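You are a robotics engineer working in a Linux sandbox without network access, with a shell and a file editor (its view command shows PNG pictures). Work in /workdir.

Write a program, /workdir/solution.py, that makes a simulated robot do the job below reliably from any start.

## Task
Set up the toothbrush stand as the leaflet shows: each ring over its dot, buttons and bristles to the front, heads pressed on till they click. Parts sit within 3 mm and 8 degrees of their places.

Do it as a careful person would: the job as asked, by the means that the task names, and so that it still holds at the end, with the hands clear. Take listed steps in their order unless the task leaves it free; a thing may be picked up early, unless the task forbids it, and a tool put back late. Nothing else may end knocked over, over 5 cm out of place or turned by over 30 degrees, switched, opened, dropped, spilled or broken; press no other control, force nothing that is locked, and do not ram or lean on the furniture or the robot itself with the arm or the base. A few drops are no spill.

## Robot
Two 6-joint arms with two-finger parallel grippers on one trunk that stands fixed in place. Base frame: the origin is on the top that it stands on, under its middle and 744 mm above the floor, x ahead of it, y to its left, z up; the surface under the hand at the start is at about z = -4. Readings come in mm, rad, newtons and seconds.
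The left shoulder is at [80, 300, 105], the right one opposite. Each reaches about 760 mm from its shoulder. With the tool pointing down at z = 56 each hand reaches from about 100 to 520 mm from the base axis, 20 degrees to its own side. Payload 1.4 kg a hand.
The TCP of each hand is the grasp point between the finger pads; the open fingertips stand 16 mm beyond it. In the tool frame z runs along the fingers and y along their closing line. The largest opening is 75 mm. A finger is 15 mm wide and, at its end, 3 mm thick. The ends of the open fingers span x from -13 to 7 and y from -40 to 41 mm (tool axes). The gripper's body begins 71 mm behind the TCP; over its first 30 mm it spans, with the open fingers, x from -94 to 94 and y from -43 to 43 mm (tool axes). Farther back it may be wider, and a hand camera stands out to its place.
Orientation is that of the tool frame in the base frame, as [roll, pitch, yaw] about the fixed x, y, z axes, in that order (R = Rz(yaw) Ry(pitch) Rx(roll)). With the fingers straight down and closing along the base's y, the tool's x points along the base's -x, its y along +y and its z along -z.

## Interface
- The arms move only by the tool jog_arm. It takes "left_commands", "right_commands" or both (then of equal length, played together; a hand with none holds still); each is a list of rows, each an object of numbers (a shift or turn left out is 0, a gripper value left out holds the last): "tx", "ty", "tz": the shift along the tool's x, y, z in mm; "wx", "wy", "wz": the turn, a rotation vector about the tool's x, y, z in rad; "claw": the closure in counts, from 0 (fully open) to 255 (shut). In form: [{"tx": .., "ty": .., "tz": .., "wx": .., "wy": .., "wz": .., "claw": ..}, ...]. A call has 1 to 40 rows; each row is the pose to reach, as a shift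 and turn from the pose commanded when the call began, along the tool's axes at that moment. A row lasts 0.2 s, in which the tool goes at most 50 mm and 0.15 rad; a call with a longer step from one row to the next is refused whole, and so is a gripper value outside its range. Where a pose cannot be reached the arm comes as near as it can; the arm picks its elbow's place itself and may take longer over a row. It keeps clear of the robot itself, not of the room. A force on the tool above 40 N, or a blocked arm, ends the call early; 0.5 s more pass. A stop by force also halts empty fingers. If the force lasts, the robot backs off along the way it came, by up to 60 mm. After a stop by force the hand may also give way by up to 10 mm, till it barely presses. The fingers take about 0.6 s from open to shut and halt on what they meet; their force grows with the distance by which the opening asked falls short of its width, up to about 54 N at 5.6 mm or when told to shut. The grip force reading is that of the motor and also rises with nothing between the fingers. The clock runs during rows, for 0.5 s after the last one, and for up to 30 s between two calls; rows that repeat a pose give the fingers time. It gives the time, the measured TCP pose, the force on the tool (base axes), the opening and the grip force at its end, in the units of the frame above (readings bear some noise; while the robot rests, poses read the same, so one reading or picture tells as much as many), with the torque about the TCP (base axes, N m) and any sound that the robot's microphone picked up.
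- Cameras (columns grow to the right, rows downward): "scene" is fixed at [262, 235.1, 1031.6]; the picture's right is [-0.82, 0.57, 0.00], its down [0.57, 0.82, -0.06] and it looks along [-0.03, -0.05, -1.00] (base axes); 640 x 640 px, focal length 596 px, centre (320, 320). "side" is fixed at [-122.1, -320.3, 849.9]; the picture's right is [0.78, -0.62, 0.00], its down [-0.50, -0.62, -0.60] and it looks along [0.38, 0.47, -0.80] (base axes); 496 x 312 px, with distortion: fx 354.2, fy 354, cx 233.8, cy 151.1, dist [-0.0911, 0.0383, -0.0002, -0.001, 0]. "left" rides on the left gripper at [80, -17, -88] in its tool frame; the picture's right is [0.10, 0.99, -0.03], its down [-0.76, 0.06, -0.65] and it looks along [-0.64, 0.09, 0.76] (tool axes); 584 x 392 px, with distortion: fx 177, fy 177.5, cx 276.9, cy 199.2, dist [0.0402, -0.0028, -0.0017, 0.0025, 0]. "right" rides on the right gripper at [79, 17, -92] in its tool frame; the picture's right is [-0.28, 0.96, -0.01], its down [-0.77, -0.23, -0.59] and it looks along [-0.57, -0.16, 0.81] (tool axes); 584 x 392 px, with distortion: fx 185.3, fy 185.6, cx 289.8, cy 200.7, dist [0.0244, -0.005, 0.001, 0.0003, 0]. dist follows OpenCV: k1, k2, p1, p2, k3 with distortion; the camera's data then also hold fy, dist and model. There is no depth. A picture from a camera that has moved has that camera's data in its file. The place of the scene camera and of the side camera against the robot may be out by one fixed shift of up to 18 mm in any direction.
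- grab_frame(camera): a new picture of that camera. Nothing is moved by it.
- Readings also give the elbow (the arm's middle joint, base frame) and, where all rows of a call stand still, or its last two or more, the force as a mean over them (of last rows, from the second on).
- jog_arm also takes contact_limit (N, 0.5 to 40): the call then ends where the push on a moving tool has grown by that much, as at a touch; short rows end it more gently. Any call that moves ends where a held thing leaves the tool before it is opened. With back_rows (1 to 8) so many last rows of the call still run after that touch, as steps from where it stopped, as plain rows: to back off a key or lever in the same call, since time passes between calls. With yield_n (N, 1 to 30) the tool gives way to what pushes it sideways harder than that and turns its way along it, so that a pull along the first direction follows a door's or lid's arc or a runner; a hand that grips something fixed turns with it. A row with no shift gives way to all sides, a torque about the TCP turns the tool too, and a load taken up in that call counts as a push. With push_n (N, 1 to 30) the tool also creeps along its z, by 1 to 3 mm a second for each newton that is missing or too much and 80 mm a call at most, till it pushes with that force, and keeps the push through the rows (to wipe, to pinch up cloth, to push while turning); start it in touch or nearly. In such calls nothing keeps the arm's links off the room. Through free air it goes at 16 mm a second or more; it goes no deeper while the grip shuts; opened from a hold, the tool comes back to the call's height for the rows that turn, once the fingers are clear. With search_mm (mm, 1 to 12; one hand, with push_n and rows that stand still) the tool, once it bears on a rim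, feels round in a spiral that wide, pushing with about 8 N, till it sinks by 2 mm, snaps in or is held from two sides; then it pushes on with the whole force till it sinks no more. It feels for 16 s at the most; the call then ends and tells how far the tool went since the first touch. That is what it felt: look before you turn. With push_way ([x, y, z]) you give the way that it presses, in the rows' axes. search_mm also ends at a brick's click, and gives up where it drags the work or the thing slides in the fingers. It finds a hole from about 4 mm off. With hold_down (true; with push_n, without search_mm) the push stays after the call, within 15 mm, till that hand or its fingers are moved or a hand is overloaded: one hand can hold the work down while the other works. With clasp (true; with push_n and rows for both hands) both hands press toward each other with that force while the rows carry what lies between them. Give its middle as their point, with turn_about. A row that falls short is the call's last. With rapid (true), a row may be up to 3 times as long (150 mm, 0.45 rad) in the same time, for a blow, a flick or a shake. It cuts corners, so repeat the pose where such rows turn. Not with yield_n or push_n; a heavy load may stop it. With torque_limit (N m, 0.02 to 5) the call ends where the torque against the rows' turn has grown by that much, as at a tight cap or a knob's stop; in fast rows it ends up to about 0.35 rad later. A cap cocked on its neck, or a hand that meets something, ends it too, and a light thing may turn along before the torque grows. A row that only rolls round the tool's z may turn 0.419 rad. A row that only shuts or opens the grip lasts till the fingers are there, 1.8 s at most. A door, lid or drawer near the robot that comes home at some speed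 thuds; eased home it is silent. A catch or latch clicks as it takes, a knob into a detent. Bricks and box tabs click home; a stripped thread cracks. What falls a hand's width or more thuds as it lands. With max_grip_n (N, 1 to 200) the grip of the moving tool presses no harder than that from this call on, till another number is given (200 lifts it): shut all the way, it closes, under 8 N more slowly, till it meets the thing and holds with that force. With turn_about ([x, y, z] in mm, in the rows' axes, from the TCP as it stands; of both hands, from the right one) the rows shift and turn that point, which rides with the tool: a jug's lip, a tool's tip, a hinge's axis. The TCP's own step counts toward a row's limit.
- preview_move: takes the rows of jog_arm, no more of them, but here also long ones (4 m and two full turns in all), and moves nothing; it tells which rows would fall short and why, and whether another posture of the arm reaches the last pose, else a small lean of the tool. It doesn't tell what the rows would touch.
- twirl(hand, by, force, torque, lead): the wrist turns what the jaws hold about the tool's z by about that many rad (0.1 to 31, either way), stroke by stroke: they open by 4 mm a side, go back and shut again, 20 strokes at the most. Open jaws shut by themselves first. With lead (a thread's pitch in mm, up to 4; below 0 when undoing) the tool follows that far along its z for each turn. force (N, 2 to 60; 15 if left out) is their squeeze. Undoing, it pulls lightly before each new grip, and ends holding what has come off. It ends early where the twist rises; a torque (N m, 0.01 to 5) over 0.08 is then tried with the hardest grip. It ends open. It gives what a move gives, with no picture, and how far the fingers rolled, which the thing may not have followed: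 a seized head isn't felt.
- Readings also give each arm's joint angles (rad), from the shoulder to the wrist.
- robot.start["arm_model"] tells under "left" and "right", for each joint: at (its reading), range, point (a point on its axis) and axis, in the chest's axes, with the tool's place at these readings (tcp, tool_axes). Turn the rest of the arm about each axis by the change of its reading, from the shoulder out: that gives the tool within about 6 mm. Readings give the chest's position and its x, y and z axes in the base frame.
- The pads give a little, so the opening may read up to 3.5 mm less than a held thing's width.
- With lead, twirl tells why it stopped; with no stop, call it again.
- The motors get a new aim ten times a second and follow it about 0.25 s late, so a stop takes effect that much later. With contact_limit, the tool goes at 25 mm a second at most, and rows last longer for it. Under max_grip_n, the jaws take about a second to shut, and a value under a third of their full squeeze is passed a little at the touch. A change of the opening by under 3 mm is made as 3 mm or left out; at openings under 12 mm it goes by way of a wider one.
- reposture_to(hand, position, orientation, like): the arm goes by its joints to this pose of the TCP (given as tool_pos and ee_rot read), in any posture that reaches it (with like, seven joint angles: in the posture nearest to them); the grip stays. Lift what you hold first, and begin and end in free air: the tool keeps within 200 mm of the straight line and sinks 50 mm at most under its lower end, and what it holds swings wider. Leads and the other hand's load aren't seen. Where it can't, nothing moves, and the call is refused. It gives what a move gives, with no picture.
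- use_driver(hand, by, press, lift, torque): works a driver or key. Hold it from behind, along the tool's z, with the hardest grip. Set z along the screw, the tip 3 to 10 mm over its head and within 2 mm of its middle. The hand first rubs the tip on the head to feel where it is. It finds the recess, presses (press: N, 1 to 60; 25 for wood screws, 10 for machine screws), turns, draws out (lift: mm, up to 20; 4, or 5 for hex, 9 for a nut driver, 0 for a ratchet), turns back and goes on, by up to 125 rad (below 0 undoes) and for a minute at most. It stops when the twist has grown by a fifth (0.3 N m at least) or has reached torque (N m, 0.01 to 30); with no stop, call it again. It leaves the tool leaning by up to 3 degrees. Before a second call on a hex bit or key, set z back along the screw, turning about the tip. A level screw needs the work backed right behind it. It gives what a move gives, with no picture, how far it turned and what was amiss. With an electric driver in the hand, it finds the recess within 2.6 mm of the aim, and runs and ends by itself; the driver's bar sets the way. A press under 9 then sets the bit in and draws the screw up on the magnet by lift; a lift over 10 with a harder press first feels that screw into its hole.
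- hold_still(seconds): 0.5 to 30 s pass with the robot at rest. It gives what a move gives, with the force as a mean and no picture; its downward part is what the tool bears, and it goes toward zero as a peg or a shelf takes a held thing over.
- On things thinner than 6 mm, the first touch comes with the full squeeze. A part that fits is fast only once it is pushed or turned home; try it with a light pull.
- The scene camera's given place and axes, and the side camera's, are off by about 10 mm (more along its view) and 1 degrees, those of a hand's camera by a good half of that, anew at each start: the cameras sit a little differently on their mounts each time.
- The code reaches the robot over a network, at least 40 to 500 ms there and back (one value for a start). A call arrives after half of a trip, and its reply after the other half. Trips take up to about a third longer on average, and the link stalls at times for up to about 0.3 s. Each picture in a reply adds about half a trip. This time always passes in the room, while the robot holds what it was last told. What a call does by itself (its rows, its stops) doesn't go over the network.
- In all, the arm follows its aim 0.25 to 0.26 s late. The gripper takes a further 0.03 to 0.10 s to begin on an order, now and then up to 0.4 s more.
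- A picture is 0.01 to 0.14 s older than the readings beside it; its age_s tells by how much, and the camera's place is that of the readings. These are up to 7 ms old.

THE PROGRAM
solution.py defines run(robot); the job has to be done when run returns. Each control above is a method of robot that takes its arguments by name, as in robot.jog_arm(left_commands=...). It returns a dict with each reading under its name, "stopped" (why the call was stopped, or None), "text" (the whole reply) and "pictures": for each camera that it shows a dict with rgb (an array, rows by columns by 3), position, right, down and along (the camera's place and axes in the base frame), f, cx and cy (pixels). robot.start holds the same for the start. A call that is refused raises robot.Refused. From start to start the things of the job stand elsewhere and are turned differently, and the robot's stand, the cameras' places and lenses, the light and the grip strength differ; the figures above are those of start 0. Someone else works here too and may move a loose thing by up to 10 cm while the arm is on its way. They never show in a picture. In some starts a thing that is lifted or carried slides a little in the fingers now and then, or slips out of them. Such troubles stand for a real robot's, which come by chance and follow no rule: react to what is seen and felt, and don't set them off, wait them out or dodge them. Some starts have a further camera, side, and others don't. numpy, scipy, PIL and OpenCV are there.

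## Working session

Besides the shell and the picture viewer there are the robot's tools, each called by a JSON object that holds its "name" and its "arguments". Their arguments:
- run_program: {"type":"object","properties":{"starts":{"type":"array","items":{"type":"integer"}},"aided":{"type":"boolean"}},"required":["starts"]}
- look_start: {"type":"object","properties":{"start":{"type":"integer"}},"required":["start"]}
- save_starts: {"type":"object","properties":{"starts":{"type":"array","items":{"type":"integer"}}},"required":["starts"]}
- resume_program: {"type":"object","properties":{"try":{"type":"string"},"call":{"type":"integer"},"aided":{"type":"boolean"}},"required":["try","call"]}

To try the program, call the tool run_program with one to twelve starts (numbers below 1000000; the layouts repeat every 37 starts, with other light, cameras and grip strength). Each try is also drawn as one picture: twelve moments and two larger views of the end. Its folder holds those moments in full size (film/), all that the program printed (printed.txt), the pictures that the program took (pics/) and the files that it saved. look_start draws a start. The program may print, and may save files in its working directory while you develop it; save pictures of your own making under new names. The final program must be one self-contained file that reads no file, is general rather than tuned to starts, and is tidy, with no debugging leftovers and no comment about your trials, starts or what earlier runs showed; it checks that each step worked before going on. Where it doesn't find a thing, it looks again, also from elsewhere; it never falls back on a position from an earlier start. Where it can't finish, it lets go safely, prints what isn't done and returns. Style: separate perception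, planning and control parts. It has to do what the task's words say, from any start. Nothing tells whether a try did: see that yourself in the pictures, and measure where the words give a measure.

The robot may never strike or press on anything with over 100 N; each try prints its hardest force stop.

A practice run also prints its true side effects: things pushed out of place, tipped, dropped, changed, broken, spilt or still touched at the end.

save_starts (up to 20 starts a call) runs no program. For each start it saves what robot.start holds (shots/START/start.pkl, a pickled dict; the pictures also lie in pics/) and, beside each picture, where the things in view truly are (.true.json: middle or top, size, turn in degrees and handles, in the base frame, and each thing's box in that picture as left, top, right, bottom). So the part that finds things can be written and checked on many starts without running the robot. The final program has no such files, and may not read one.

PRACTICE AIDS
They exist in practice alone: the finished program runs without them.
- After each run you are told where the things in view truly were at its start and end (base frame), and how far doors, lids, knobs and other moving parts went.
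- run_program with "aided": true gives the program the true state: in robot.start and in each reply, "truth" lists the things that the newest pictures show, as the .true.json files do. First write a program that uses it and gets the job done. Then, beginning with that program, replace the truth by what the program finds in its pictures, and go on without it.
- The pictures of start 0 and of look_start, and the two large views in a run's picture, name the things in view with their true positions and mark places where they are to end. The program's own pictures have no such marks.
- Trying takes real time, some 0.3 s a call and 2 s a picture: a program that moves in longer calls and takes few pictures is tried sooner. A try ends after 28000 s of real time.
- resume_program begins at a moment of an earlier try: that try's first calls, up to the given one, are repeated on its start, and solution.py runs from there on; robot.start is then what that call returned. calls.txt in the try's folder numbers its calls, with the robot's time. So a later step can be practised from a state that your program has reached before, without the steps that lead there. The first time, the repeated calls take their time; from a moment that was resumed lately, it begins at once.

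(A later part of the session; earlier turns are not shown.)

View /workdir/pics/a.png

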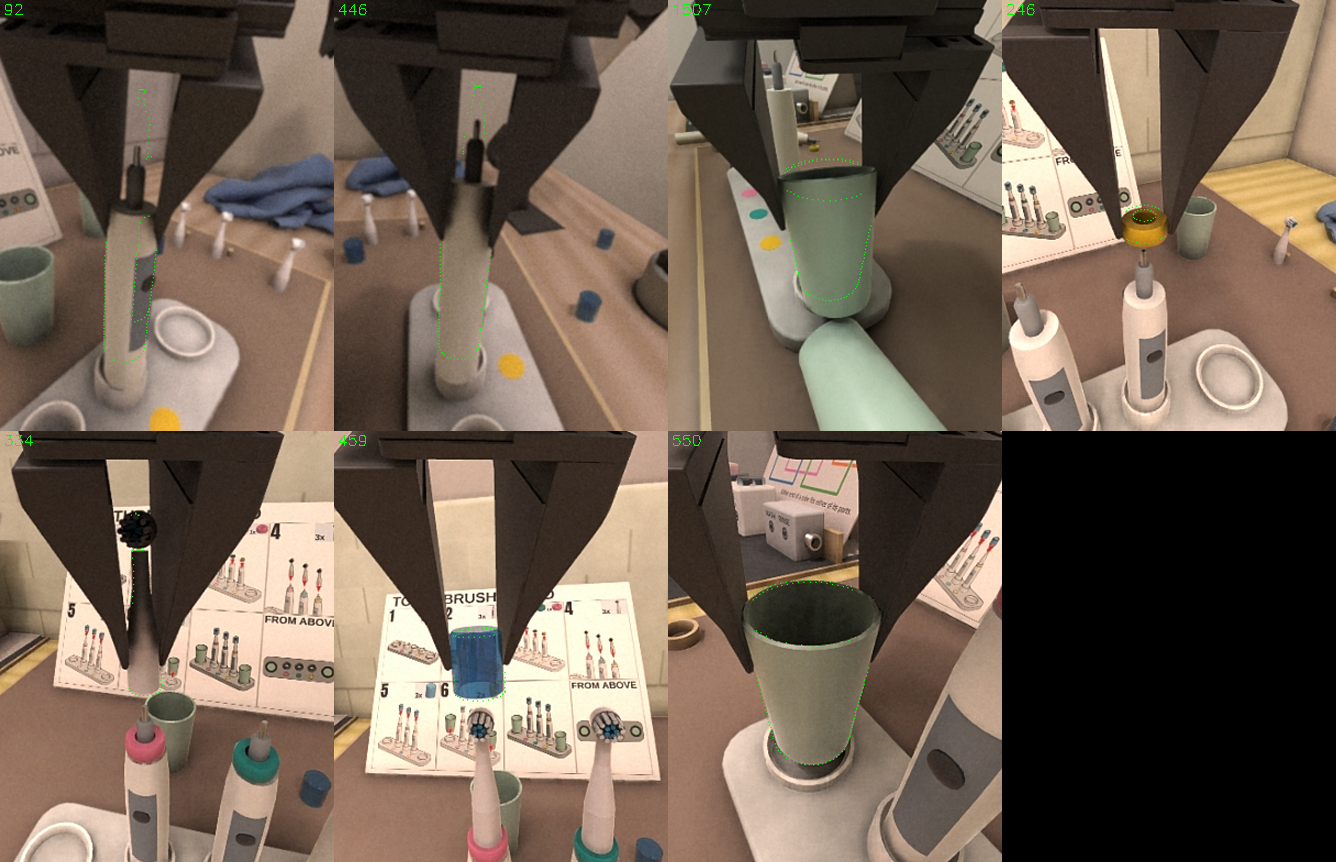

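```bash
cd /workdir && cp dev/stub.py solution.py && wc -l src/*.py && cat dev/stub.py
```

```text
   207 src/00_base.py
   150 src/05_things.py
    87 src/10_robot_shape.py
   271 src/20_camera.py
    77 src/21_colour.py
    88 src/22_edges.py
   291 src/24_find.py
   147 src/26_scene.py
   177 src/30_plan.py
   243 src/32_grips.py
   259 src/50_arm.py
   201 src/60_scout.py
   129 src/65_porter.py
   134 src/70_job.py
  2461 total
import sys; sys.path.insert(0,'/workdir/dev')
import harness
def run(robot): harness.go(robot)
```

```bash
cd /workdir && cat src/00_base.py src/05_things.py src/32_grips.py
```

```text
"""Sets up the toothbrush stand: handles, rings, heads, covers and cups, in the leaflet's order.

Lengths are in mm and angles in rad. A pose is a 4x4 matrix in the base frame.
"""
import contextlib
import copy
import functools
import itertools
import re
from dataclasses import dataclass, replace

import cv2
import numpy as np
from scipy import ndimage, stats
from scipy.linalg import block_diag
from scipy.sparse import coo_matrix
from scipy.sparse.csgraph import connected_components, dijkstra
from scipy.spatial import ConvexHull
from scipy.spatial.transform import Rotation

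HANDS = ("left", "right")
UP = np.array([0.0, 0.0, 1.0])
CHANCE = np.random.default_rng(0)


class Trouble(Exception):
    """A step did not work out."""


# ======================================================================================
# Geometry
# ======================================================================================

def axis_turn(axis, angle):
    """Rotation matrices about a coordinate axis; the angle may be an array."""
    angle = np.asarray(angle, float)
    i, j = (axis + 1) % 3, (axis + 2) % 3
    out = np.zeros(angle.shape + (3, 3))
    out[..., axis, axis] = 1
    out[..., i, i] = out[..., j, j] = np.cos(angle)
    out[..., j, i] = np.sin(angle)
    out[..., i, j] = -np.sin(angle)
    return out


def rot_x(angle):
    return axis_turn(0, angle)


def rot_y(angle):
    return axis_turn(1, angle)


def rot_z(angle):
    return axis_turn(2, angle)


def rot_exp(vector):
    return Rotation.from_rotvec(np.array(vector, float)).as_matrix()


def rot_log(matrix):
    return Rotation.from_matrix(matrix).as_rotvec()


def make_pose(rotation=np.eye(3), position=(0, 0, 0)):
    rotation, position = np.asarray(rotation), np.asarray(position, float)
    out = np.zeros(np.broadcast_shapes(rotation.shape[:-2], position.shape[:-1]) + (4, 4))
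    out[..., :3, :3], out[..., :3, 3], out[..., 3, 3] = rotation, position, 1
    return out


def invert(pose):
    return np.linalg.inv(pose)


def apply(pose, points):
    return np.asarray(points, float) @ pose[:3, :3].T + pose[:3, 3]


def apply_all(poses, points):
    """A cloud of points under each of several poses."""
    return np.float32(points) @ np.float32(poses[:, :3, :3]).swapaxes(1, 2) + np.float32(poses[:, None, :3, 3])


def unapply(pose, points):
    return (np.asarray(points, float) - pose[:3, 3]) @ pose[:3, :3]


def shifted(pose, shift):
    return make_pose(pose[..., :3, :3], pose[..., :3, 3] + shift)


def turned_about(point, vector):
    """The motion that turns by a rotation vector about a point."""
    rotation = rot_exp(vector)
    return make_pose(rotation, point - rotation @ point)


def blend(first, second, shares):
    """Poses on the straight way between two poses."""
    shares = np.asarray(shares, float)[:, None]
    turn = rot_log(first[:3, :3].T @ second[:3, :3])
    return make_pose(first[:3, :3] @ rot_exp(shares * turn),
                     first[:3, 3] + shares * (second[:3, 3] - first[:3, 3]))


def norm(vectors):
    return np.linalg.norm(vectors, axis=-1)


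def unit(vectors):
    return vectors / np.maximum(norm(vectors), 1e-9)[..., None]


def wrap(angle):
    return (angle + np.pi) % (2 * np.pi) - np.pi


def heading(vector):
    return np.arctan2(vector[..., 1], vector[..., 0])


def swing(source, target):
    """The shortest rotation vector that takes one direction to another."""
    cross = np.cross(source, target)
    return unit(cross) * np.arctan2(norm(cross), np.dot(source, target))


def circle(radius, height, angles):
    return np.stack(np.broadcast_arrays(radius * np.cos(angles), radius * np.sin(angles), height), -1)


def around(count):
    return (np.arange(count) + 0.5) * 2 * np.pi / count


class Kinematics:
    """One arm as its motors see it: base yaw, three pitch joints, wrist yaw and roll."""

    LINK_MASSES = (1.5, 1.0, 0.5, 1.0)

    def __init__(self, start, hand):
        model = start["arm_model"][hand]
        chest = np.array(start["chest position"])
        points, at = np.array(model["point"]) + chest, model["at"]
        forearm = points[4] - points[3]
        side_axis = np.array(model["axis"][5])
        wrist = points[5] + side_axis * ((points[6] - points[5]) @ side_axis)
        self.base = np.array([points[0, 0], points[0, 1], points[1, 2]])
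        self.lengths = (norm((points[1] - points[0])[:2]), norm(points[3] - points[1]),
                        norm(forearm), norm(wrist - points[4]))
        self.bend = at[1] + at[3] - np.arctan2(norm(forearm[:2]), forearm[2])
        self.tip = np.array(model["tool_axes"]) @ (np.array(model["tcp"]) + chest - wrist)
        ranges = np.array(model["range"])
        self.limits = np.array([sorted(ranges[0] * np.sign(model["axis"][0][2])), ranges[1],
                                np.minimum(ranges[3], 2.92), ranges[4], ranges[5] - np.pi / 2, ranges[6]])

    def frames(self, q):
        """A point on each joint's axis, the axes and the tool's pose."""
        q = np.moveaxis(np.asarray(q, float), -1, 0)
        yaw = rot_z(q[0])
        shoulder = self.base + yaw[..., 0] * self.lengths[0]
        elbow = shoulder + (yaw @ rot_y(q[1]))[..., 2] * self.lengths[1]
        knuckle = elbow + (yaw @ rot_y(q[1] + q[2] - self.bend))[..., 2] * self.lengths[2]
        pitch = yaw @ rot_y(q[1] + q[2] + q[3])
        wrist = knuckle + pitch[..., 2] * self.lengths[3]
        tool = pitch @ rot_x(q[4]) @ rot_z(q[5])
        points = np.stack([np.broadcast_to(self.base, wrist.shape), shoulder, elbow, knuckle, wrist, wrist], -2)
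        axes = np.stack([yaw[..., 2], yaw[..., 1], yaw[..., 1], yaw[..., 1], pitch[..., 0], tool[..., 2]], -2)
        return points, axes, make_pose(tool, wrist + tool @ self.tip)

    def pose(self, q):
        return self.frames(q)[2]

    def solve(self, pose):
        """Joint angles for tool poses; NaN where they are out of reach."""
        offset, upper, fore, link = self.lengths
        wrist = pose[..., :3, 3] - pose[..., :3, :3] @ self.tip - self.base
        yaw = heading(wrist)
        local = rot_z(-yaw) @ pose[..., :3, :3]
        side = -np.arcsin(np.clip(local[..., 1, 2], -1, 1))
        pitch = np.arctan2(local[..., 0, 2], local[..., 2, 2]) % (2 * np.pi)
        roll = heading((rot_x(-side) @ rot_y(-pitch) @ local)[..., 0])
        out = norm(wrist[..., :2]) - offset - link * np.sin(pitch)
        up = wrist[..., 2] - link * np.cos(pitch)
        cosine = (out ** 2 + up ** 2 - upper ** 2 - fore ** 2) / (2 * upper * fore)
        fold = np.arccos(np.where(abs(cosine) < 1, cosine, np.nan))
        lift = np.arctan2(out, up) - np.arctan2(fore * np.sin(fold), upper + fore * cosine)
        return np.stack([yaw, lift, fold + self.bend, pitch - lift - fold - self.bend, side, roll], -1)

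    def slack(self, q):
        """How far postures are from a joint limit, from full stretch, and from the wrist being over the foot."""
        room = np.minimum(q - self.limits[:, 0], self.limits[:, 1] - q).min(-1)
        out = self.lengths[0] + np.sin(np.cumsum(q[..., 1:4], -1) - [0, self.bend, 0]) @ self.lengths[1:]
        return np.nan_to_num(np.min([room, q[..., 2] - self.bend - 0.25, (out - 35) / 200], 0), nan=-1.0)

    def gravity(self, q):
        """Rough torques of the arm's own weight on its joints, in N m."""
        points, axes, tool = self.frames(q)
        centres = [(points[1] + points[2]) / 2, (points[2] + points[3]) / 2,
                   (points[3] + 3 * points[4]) / 4, points[4] + tool[:3, :3] @ [6, 0, 52]]
        torques = np.zeros(6)
        for last, mass, centre in zip((2, 3, 4, 6), self.LINK_MASSES, centres):
            moments = np.cross(centre - points[:last], -9.81e-3 * mass * UP)
            torques[:last] += (axes[:last] * moments).sum(1)
        return torques


# ======================================================================================
# The things of the job, at their nominal size
# ======================================================================================

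class Shape:
    """A rigid thing, as creases that can show as edges and as a stack of thin discs.

    A crease is a point, a tangent and the normals of the two faces that meet there.
    A disc is a centre, an axis, a radius, the slope of its rim and half its thickness.
    """

    def __init__(self, scale):
        self.scale = scale
        self.creases = np.zeros((0, 4, 3))
        self.marks = np.zeros((0, 4, 3))
        self.discs = np.zeros((0, 9))

    def middle(self):
        return UP * self.creases[:, 0, 2].max() / 2

    def add_wall(self, profile, centres, angles, pose=np.eye(4)):
        """Adds the creases of a profile of (radius, height) that is swept around some centres."""
        profile = self.scale * np.array(profile, float)
        steps = np.diff(np.vstack([profile[0] * [0, 1], profile, profile[-1] * [0, 1]]), axis=0)
        normals = unit(steps[:, ::-1] * [1, -1])
        for corner, below, above in zip(profile, normals, normals[1:]):
            rows = np.stack([self.scale * centres + circle(*corner, angles), circle(1, 0, angles + np.pi / 2),
                             circle(*below, angles), circle(*above, angles)], 1) @ pose[:3, :3].T
            rows[:, 0] += pose[:3, 3]
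            self.creases = np.vstack([self.creases, rows])

    def add_round(self, profile, rotation=np.eye(3), position=(0, 0, 0)):
        pose = make_pose(rotation, self.scale * np.array(position))
        self.add_wall(profile, 0, around(int(10 + 2 * max(radius for radius, _ in profile))), pose)
        for low, high in itertools.pairwise(self.scale * np.array(profile, float)):
            count = int(np.ceil((high[1] - low[1]) / 2.5))
            for share in (np.arange(count) + 0.5) / max(count, 1):
                radius, height = low + share * (high - low)
                disc = np.r_[apply(pose, height * UP), pose[:3, 2], radius, np.divide(*(high - low)),
                             (high[1] - low[1]) / count / 2]
                self.discs = np.vstack([self.discs, disc])

    def add_mark(self, points, tangents, normals):
        """Adds the border of a painted patch."""
        rows = np.stack(np.broadcast_arrays(self.scale * points, tangents, 0 * points, normals), 1)
        self.marks = np.vstack([self.marks, rows])

    def outline(self, eye, marks=True):
        """Points of the edges that an eye can see, each with the direction out of the thing."""
        creases = np.vstack([self.creases, self.marks]) if marks else self.creases
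        sight = eye - creases[:, 0]
        first, second = ((creases[:, 2:] * sight[:, None]).sum(2) > 0.02 * norm(sight)[:, None]).T
        outward = unit(np.cross(creases[:, 1], sight)) * np.where(second, 1, -1)[:, None]
        points, directions = [creases[first != second, 0]], [outward[first != second]]
        centres, axes, radii, slopes, _ = np.hsplit(self.discs, [3, 6, 7, 8])
        rise = ((eye - centres) * axes).sum(1, keepdims=True)
        level = eye - centres - rise * axes
        cosine = (radii + slopes * rise) / np.maximum(norm(level), 1e-6)[:, None]
        grazed = abs(cosine[:, 0]) < 1
        for side in (-1, 1):
            radial = cosine * unit(level) + side * np.sqrt(abs(1 - cosine ** 2)) * np.cross(axes, unit(level))
            points.append((centres + radii * radial)[grazed])
            directions.append(unit(radial - slopes * axes)[grazed])
        points, directions = np.vstack(points), np.vstack(directions)
        seen = ~self.hides(eye, points + 0.6 * directions, 0.0, behind=not marks)
        return points[seen], directions[seen]

    def hides(self, eye, points, margin, behind=False):
        """Which lines of sight pass through the thing, before their points or also behind them."""
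        centres, axes, (radii, slopes, halves) = self.discs[:, :3] - eye, self.discs[:, 3:6], self.discs[:, 6:].T
        rays = unit(points - eye)
        climb, height, ahead = rays @ axes.T + 1e-9, (centres * axes).sum(1), rays @ centres.T
        nearest = (ahead - climb * height) / np.maximum(1 - climb ** 2, 1e-9)
        nearest = np.clip(nearest, height / climb - halves / abs(climb), height / climb + halves / abs(climb))
        radial = nearest ** 2 - 2 * nearest * ahead + (centres ** 2).sum(1) - (nearest * climb - height) ** 2
        inside = radial < (radii + slopes * (nearest * climb - height) + margin) ** 2
        return (inside & (nearest > 0) & (behind | (nearest < norm(points - eye)[:, None]))).any(1)

    def rims(self, count=12):
        """Points around each disc."""
        centres, axes, radii = self.discs[:, None, :3], self.discs[:, None, 3:6], self.discs[:, None, 6:7]
        sideways, angles = np.array([0.0, 1.0, 0.0]), around(count)[:, None]
        return centres + radii * (np.cos(angles) * sideways + np.sin(angles) * np.cross(axes, sideways))


@dataclass(frozen=True)
class Kind:
    """A sort of part. Its frame has its origin under its foot, z up and x to its front."""
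    name: str
    profile: tuple
    plainest: float
    keyed: bool = False
    reversible: bool = False
    taper: float = 0.0

    @property
    def radius(self):
        return max(radius for radius, _ in self.profile)


HANDLE = Kind("handle", ((12.0, 0), (13.6, 2), (13.6, 98), (11.0, 125), (4.3, 125), (4.3, 142), (1.3, 147),
                         (1.3, 153.5)), 110, keyed=True)
RING = Kind("ring", ((9.3, 0), (10.4, 1.2), (10.4, 7.8), (9.3, 9)), 8, reversible=True)
HEAD = Kind("head", ((7.7, 0), (7.4, 22), (3.5, 47), (3.3, 62)), 66, keyed=True)
COVER = Kind("cover", ((11.6, 0), (11.6, 26.8), (11.0, 27.8)), 26)
CUP = Kind("cup", ((21.6, 0), (27.1, 77.5)), 60, taper=0.071)
BRUSH, BRUSH_HEIGHT = ((5.0, -4), (6.3, -3), (6.3, 2.1), (5.6, 2.1), (5.6, 8.8)), 67.5
CIRCLE_MARKS = {RING: ((5.1, 9, 1), (5.1, 0, -1)), COVER: ((11.5, 27.3, 1), (11.5, 27.3, -1)), CUP: ((24.9, 77.5, 1),)}
PANEL_HEIGHTS, PANEL_ANGLE = (36, 103), 0.645

PLATE, PLATE_CORNER, PLATE_TOP = ((28, 0), (28, 15), (26, 18)), (22, 134), 18
DOTS, DOT_RADIUS = np.array([(30, 56 * k, PLATE_TOP) for k in (-1, 0, 1)]), 10.3
SOCKETS, SOCKET_SIZE = np.array([(-11.4, 56 * k, PLATE_TOP) for k in (-1, 0, 1)]), (18.5, 22)
CUP_SEATS, CUP_SEAT_SIZE = np.array([(0, 126 * k, PLATE_TOP) for k in (-1, 1)]), (27.5, 8)


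@functools.cache
def part_shape(kind, scale):
    shape = Shape(scale)
    shape.add_round(kind.profile)
    if kind is HEAD:
        shape.add_round(BRUSH, rot_y(np.pi / 2), BRUSH_HEIGHT * UP)
    for radius, height, facing in CIRCLE_MARKS.get(kind, ()):
        angles = around(int(10 + 2 * radius))
        shape.add_mark(circle(radius, height, angles), circle(facing, 0, angles + np.pi / 2), facing * UP)
    if kind is HANDLE:
        arc = np.linspace(-0.8, 0.8, 7) * PANEL_ANGLE
        for side, height in zip((-1, 1), PANEL_HEIGHTS):
            shape.add_mark(circle(kind.radius, np.linspace(*PANEL_HEIGHTS, 24)[1:-1], side * PANEL_ANGLE),
                           side * UP, circle(1, 0, side * PANEL_ANGLE))
            shape.add_mark(circle(kind.radius, height, arc), circle(-side, 0, arc + np.pi / 2), circle(1, 0, arc))
    return shape


@functools.cache
def stand_shape(scale):
    shape = Shape(scale)
    angles = around(32)
    signs = np.sign(circle(1, 0, angles))
    along = np.linspace(-0.97, 0.97, 40)
    centres = np.vstack([signs] + [np.c_[0 * along + side, along, 0 * along] for side in (1, -1)]
                        + [np.c_[along, 0 * along + side, 0 * along][::3] for side in (1, -1)])
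    turns = np.r_[angles, np.repeat([0, np.pi], 40), np.repeat([np.pi / 2, -np.pi / 2], 14)]
    shape.add_wall(PLATE, centres * np.r_[PLATE_CORNER, 0], turns)
    for dot in DOTS:
        shape.add_mark(dot + circle(DOT_RADIUS, 0, angles), circle(1, 0, angles + np.pi / 2), UP)
    return shape


# ======================================================================================
# Planning: grips, and the places of the parts
# ======================================================================================

@dataclass(frozen=True)
class Handling:
    """How a kind of part is handled.

    Each hold is a height on the part's axis, and how far beyond the TCP that point lies. The part is lifted
    straight off the floor, and sinks by the plunge into its seat, which it enters a little toward the front.
    """
    holds: tuple
    squeeze: float
    lean: float
    lift: float
    plunge: float
    entry: float = 0.0


HANDLINGS = {HANDLE: Handling(((92, 6), (60, 8)), squeeze=200, lean=0.4, lift=25, plunge=22),
             RING: Handling(((4.5, 13.5),), squeeze=15, lean=0.3, lift=15, plunge=29),
             HEAD: Handling(((22, 7), (16, 11.5)), squeeze=200, lean=0.3, lift=25, plunge=20),
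             COVER: Handling(((19, 9), (14, 12)), squeeze=10, lean=0.4, lift=15, plunge=25, entry=1.4),
             CUP: Handling(((64, 0), (42, 8), (20, 10)), squeeze=15, lean=0.3, lift=15, plunge=8)}
PLAYS = (14, 8)
LEANS, BEARINGS = np.radians(np.arange(-180, 180, 6)), np.radians(np.arange(0, 360, 7.5))
SPUN = np.add.outer(*[np.arange(len(BEARINGS))] * 2) % len(BEARINGS)
HOVER, SNAP_TRAVEL = 13.0, 9.0


class Hold:
    """One way to hold a part: its width there, the opening to approach it with, and all grips.

    The grips are tool poses in the part's frame, by lean and bearing; the fingers close across its axis.
    """

    def __init__(self, part, height, depth, play):
        scale, (radii, heights) = part.shape.scale, np.transpose(part.kind.profile)
        self.point, self.width = height * scale * UP, 2 * scale * np.interp(height, heights, radii)
        self.opening = 2 * max(part.kind.radius * scale, 9.5) + play
        rotations = rot_z(BEARINGS) @ rot_y(np.pi - LEANS)[:, None]
        self.grips = make_pose(rotations, self.point - depth * rotations[..., 2])
        x, _, z = np.moveaxis(apply_all(invert(self.grips[:, 0]), part.shape.rims().reshape(-1, 3)), 2, 0)
        self.fits_hand = ~((z < -60) & ((x < 12) | (x > 55))).any(1, keepdims=True)

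    def squared(self, grip):
        """What a grip becomes as the pads close and centre the part between them."""
        grip = turned_about(self.point, swing(grip[:3, 1], grip[:3, 1] * [1, 1, 0])) @ grip
        return shifted(grip, unapply(grip, self.point)[1] * grip[:3, 1])


@dataclass
class Transfer:
    """A plan to move a part: the hand, the tool's pose in the part's frame, and the pose that the part is left in."""
    cost: float
    hand: str
    hold: Hold
    grip: np.ndarray
    goal: np.ndarray
    to_seat: bool


class GripPlanner:
    """Plans how a part, held in one way, gets to its seat: at once, or by way of a rest on the floor.

    The shunned tool poses are those in which something went wrong before.
    """

    def __init__(self, part, hold, reaches, shunned):
        self.part, self.hold, self.reaches, self.shunned = part, hold, reaches, shunned

    def grip_costs(self, hand, pose, rise, accepts=None):
        """How awkward each grip is with the part in a pose, and lifted from there; infinite where it cannot be done.

        Where there are few others, grips close to the robot's body count too, if the robot accepts them.
        """
        reach, tools = self.reaches[hand], pose @ self.hold.grips
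        joints, lifted = (reach.calibration.joints_for(shifted(tools, height * UP)) for height in (0, rise))
        slack, slant = reach.calibration.slack(np.array([joints, lifted])).min(0), abs(tools[..., 2, 1])
        able = (slack > 0.05) & (tools[..., 2, 2] < 0.3) & (slant < 0.45) & self.hold.fits_hand
        able &= reach.travel(joints, lifted) < 40 + 4 * rise
        joints, lifted = joints[able], lifted[able]
        margins, heights, gaps = reach.room(joints)
        costs = (np.where((margins > 0) & (heights > -0.8) & (gaps > -28), 12 / np.maximum(margins, 1) ** 1.5, np.inf)
                 + 0.4 * np.maximum(1.5 - heights, 0) + 0.07 * np.maximum(12 - gaps, 0) + 0.04 / slack[able]
                 + 3 * slant[able] + 0.4 * joints[:, 4] ** 4)
        tight = np.flatnonzero(np.isfinite(costs) & (gaps < 3))
        asked = 60 if accepts and np.isfinite(costs).sum() - len(tight) < 40 else 0
        for rank, k in enumerate(tight[np.argsort(costs[tight])]):
            if rank >= asked or not accepts(hand, [lifted[k], joints[k]]):
                costs[k] = np.inf
        out = np.full(able.shape, np.inf)
        out[able] = costs + (norm(pose[:2, 3] - reach.kinematics.base[:2]) / 530) ** 6
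        for tool in self.shunned:
            out += 2.5 * np.exp(-(((tools - tool)[..., :3, :] / [0.6, 0.6, 0.6, 60]) ** 2).sum((-1, -2)))
        return out

    def station(self, pose, rise, accepts=None):
        """Grip costs by hand, lean and bearing."""
        return np.array([self.grip_costs(hand, pose, rise, accepts) for hand in HANDS])

    @staticmethod
    def link(first, second):
        """The costs of going between two stations, by hand, lean, bearing and spin about the part's axis."""
        return first[..., None] + second[..., SPUN]

    def best(self, costs, pose, to_seat):
        hand, lean, bearing, spin = np.unravel_index(costs.argmin(), costs.shape)
        return Transfer(costs.min(), HANDS[hand], self.hold, self.hold.grips[lean, bearing],
                        pose @ make_pose(rot_z(BEARINGS[spin])), to_seat)

    def plans(self, seat, rises, accepts):
        """Plans with ever more rests on the way. Of each, only the first transfer is given."""
        part, spins = self.part, abs(wrap(BEARINGS))
        facing = {HANDLE: 1.8 + 0.8 * spins, HEAD: np.inf}.get(part.kind, 0.0)
        facing = np.where(spins > 0.01, facing, 0)
        start = self.station(part.pose, rises[0], accepts)
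        if not np.isfinite(start).any():
            return
        end = self.station(seat, rises[1]) + 0.8 * abs(LEANS - HANDLINGS[part.kind].lean)[:, None]
        if not (part.kind is HEAD and part.lying):
            yield self.best(self.link(start, end) + facing, seat, True)
        spots, uprights = self.free_spots(), []
        for turns in ([np.eye(3)], [lying_turn(part.kind, direction) for direction in around(6)]):
            plans = []
            for turn, spot in itertools.product(turns, spots):
                pose = resting_pose(part, turn, spot)
                rest = self.station(pose, HOVER)
                onward = 3 + self.link(end, rest).min((0, 1, 2))
                onward = (onward[SPUN] + facing).min(1)
                for other, cost in uprights:
                    onward = np.minimum(onward, 3 + self.link(rest, other).min() + cost)
                if len(turns) == 1:
                    uprights.append((rest, onward.min()))
                plans.append(self.best(self.link(start, rest) + onward, pose, False))
            yield from sorted(plans, key=lambda plan: plan.cost)[:1]

    def free_spots(self):
        """A few spots of open floor that lie well for the arms."""
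        terrain = self.reaches["left"].terrain
        site, size = terrain.scene.site, max(self.part.shape.middle[2], self.part.kind.radius) + 5
        spots = level_grid((140, -620), (470, 620), 15, 0).reshape(-1, 3)
        spots[:, 2], inside = site.floor(spots), site.inside_board(spots)
        spots = spots[(abs(inside) > size) & (inside > -130)]
        rings = [terrain.room(spots[:, None] + circle(radius, 3, around(24)))[0] >= 16
                 for radius in np.r_[0, size / 2, size + np.arange(0, 90, 15)]]
        openness = np.logical_and.accumulate(rings).sum(0)
        ways = np.array([norm((spots - reach.kinematics.base)[:, :2]) for reach in self.reaches.values()])
        costs = np.where(openness >= 3, abs(ways - 310).min(0) / 30 + ways.max(0) / 150 - openness, np.inf)
        chosen = []
        while len(chosen) < 5 and np.isfinite(costs).any():
            chosen.append(spots[costs.argmin()])
            costs[norm(spots - chosen[-1]) < 90] = np.inf
        return chosen


def lift_for(part, site):
    handling = HANDLINGS[part.kind]
    return handling.plunge + HOVER if site.under_stand(part.middle) else handling.lift


def plan_transfer(part, seat, reaches, accepts, shunned):
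    """The best next move of a part toward its seat, if any. Other holds and less play are tried only at need."""
    handling, best = HANDLINGS[part.kind], None
    rises = lift_for(part, reaches["left"].terrain.scene.site), handling.plunge + HOVER
    for rank, (play, (height, depth)) in enumerate(itertools.product(PLAYS, handling.holds)):
        hold = Hold(part, height, depth, play)
        opened = {hand: replace(reach, opening=hold.opening) for hand, reach in reaches.items()}
        for plan in GripPlanner(part, hold, opened, shunned).plans(seat, rises, accepts):
            plan.cost += rank
            best = plan if plan.cost < (best.cost if best else np.inf) else best
            if plan.cost < 7:
                break
        if best and best.cost < 12:
            break
    return best


def standoff(reach, tool):
    """A posture from which the open hand can slide to a tool pose along a straight line."""
    back = unit(tool[:3, 2] * [-1, -1, 0] + 0.01 * tool[:3, 0])
    outward = unit((tool[:3, 3] - reach.kinematics.base) * [1, 1, 0])
    best_cost, best = np.inf, None
    for direction in (-tool[:3, 2], UP, back + UP, back, UP + 0.5 * outward, UP + [0.6, 0, 0], 0.3 * UP + back,
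                      UP - back, 0.3 * UP - back):
        distances = np.arange(0, 121, 6.0)
        joints = reach.calibration.joints_for(shifted(tool, distances[:, None] * unit(direction)))
        joints = joints[np.logical_and.accumulate(reach.calibration.slack(joints) > 0.005)]
        margins, heights, gaps = reach.room(joints)
        for k in range(4, len(joints)):
            cost = (distances[k] / 60 + 16 / max(min(margins[k], heights[k], 16), 0.1) + 0.1 * max(-gaps[k], 0)
                    + 20 * (margins[:k] < min(margins[0], 4)).any() + max(min(gaps[0], 0) - gaps[:k + 1].min(), 0))
            if cost < best_cost - 0.1:
                best_cost, best = cost, joints[k]
    if best is None:
        raise Trouble("there is no room to draw the hand back")
    return best


@dataclass(eq=False)
class Place:
    """Where a part belongs on the stand, and the places below it that must be filled first."""
    kind: Kind
    colour: str
    side: str
    spot: np.ndarray
    below: tuple = ()
    done: bool = False
    tries: int = 0

    def __str__(self):
        return f"{self.colour} {self.kind.name} ({self.side})"

    def takes(self, part):
        return (part.kind, part.colour) == (self.kind, self.colour)

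    def occupant(self, scene):
        """The part that was last known to be in this place or right over it."""
        seat = scene.site.spot(self.spot)
        return next((part for part in scene.parts if self.takes(part) and not part.lying
                     and norm(unapply(seat, part.pose[:3, 3]) / [12, 12, 50]) < 1), None)


STEPS = (HANDLE, RING, HEAD, COVER, CUP)


def leaflet_places(site, parts):
    """All places in the leaflet's order. Within a step, the one farthest from the loose parts comes first."""
    places = [Place(CUP, "mint", side, spot) for side, spot in zip(HANDS, CUP_SEATS)]
    for side, socket, dot in zip(("left", "middle", "right"), SOCKETS, site.dot_colours):
        column = ()
        for kind, colour, spot in ((HANDLE, "white", (0, 0, 0)), (RING, dot, (0, 0, 125)), (HEAD, "white", (0, 0, 134)),
                                   (COVER, "blue", (0.8, 0, 182))):
            column += (Place(kind, colour, side, socket + spot, column),)
        places += column

    def rank(place):
        way = sum(norm(part.middle - site.spot(place.spot)[:3, 3]) for part in parts if part.kind is place.kind)
        return STEPS.index(place.kind), -way

    return sorted(places, key=rank)
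```

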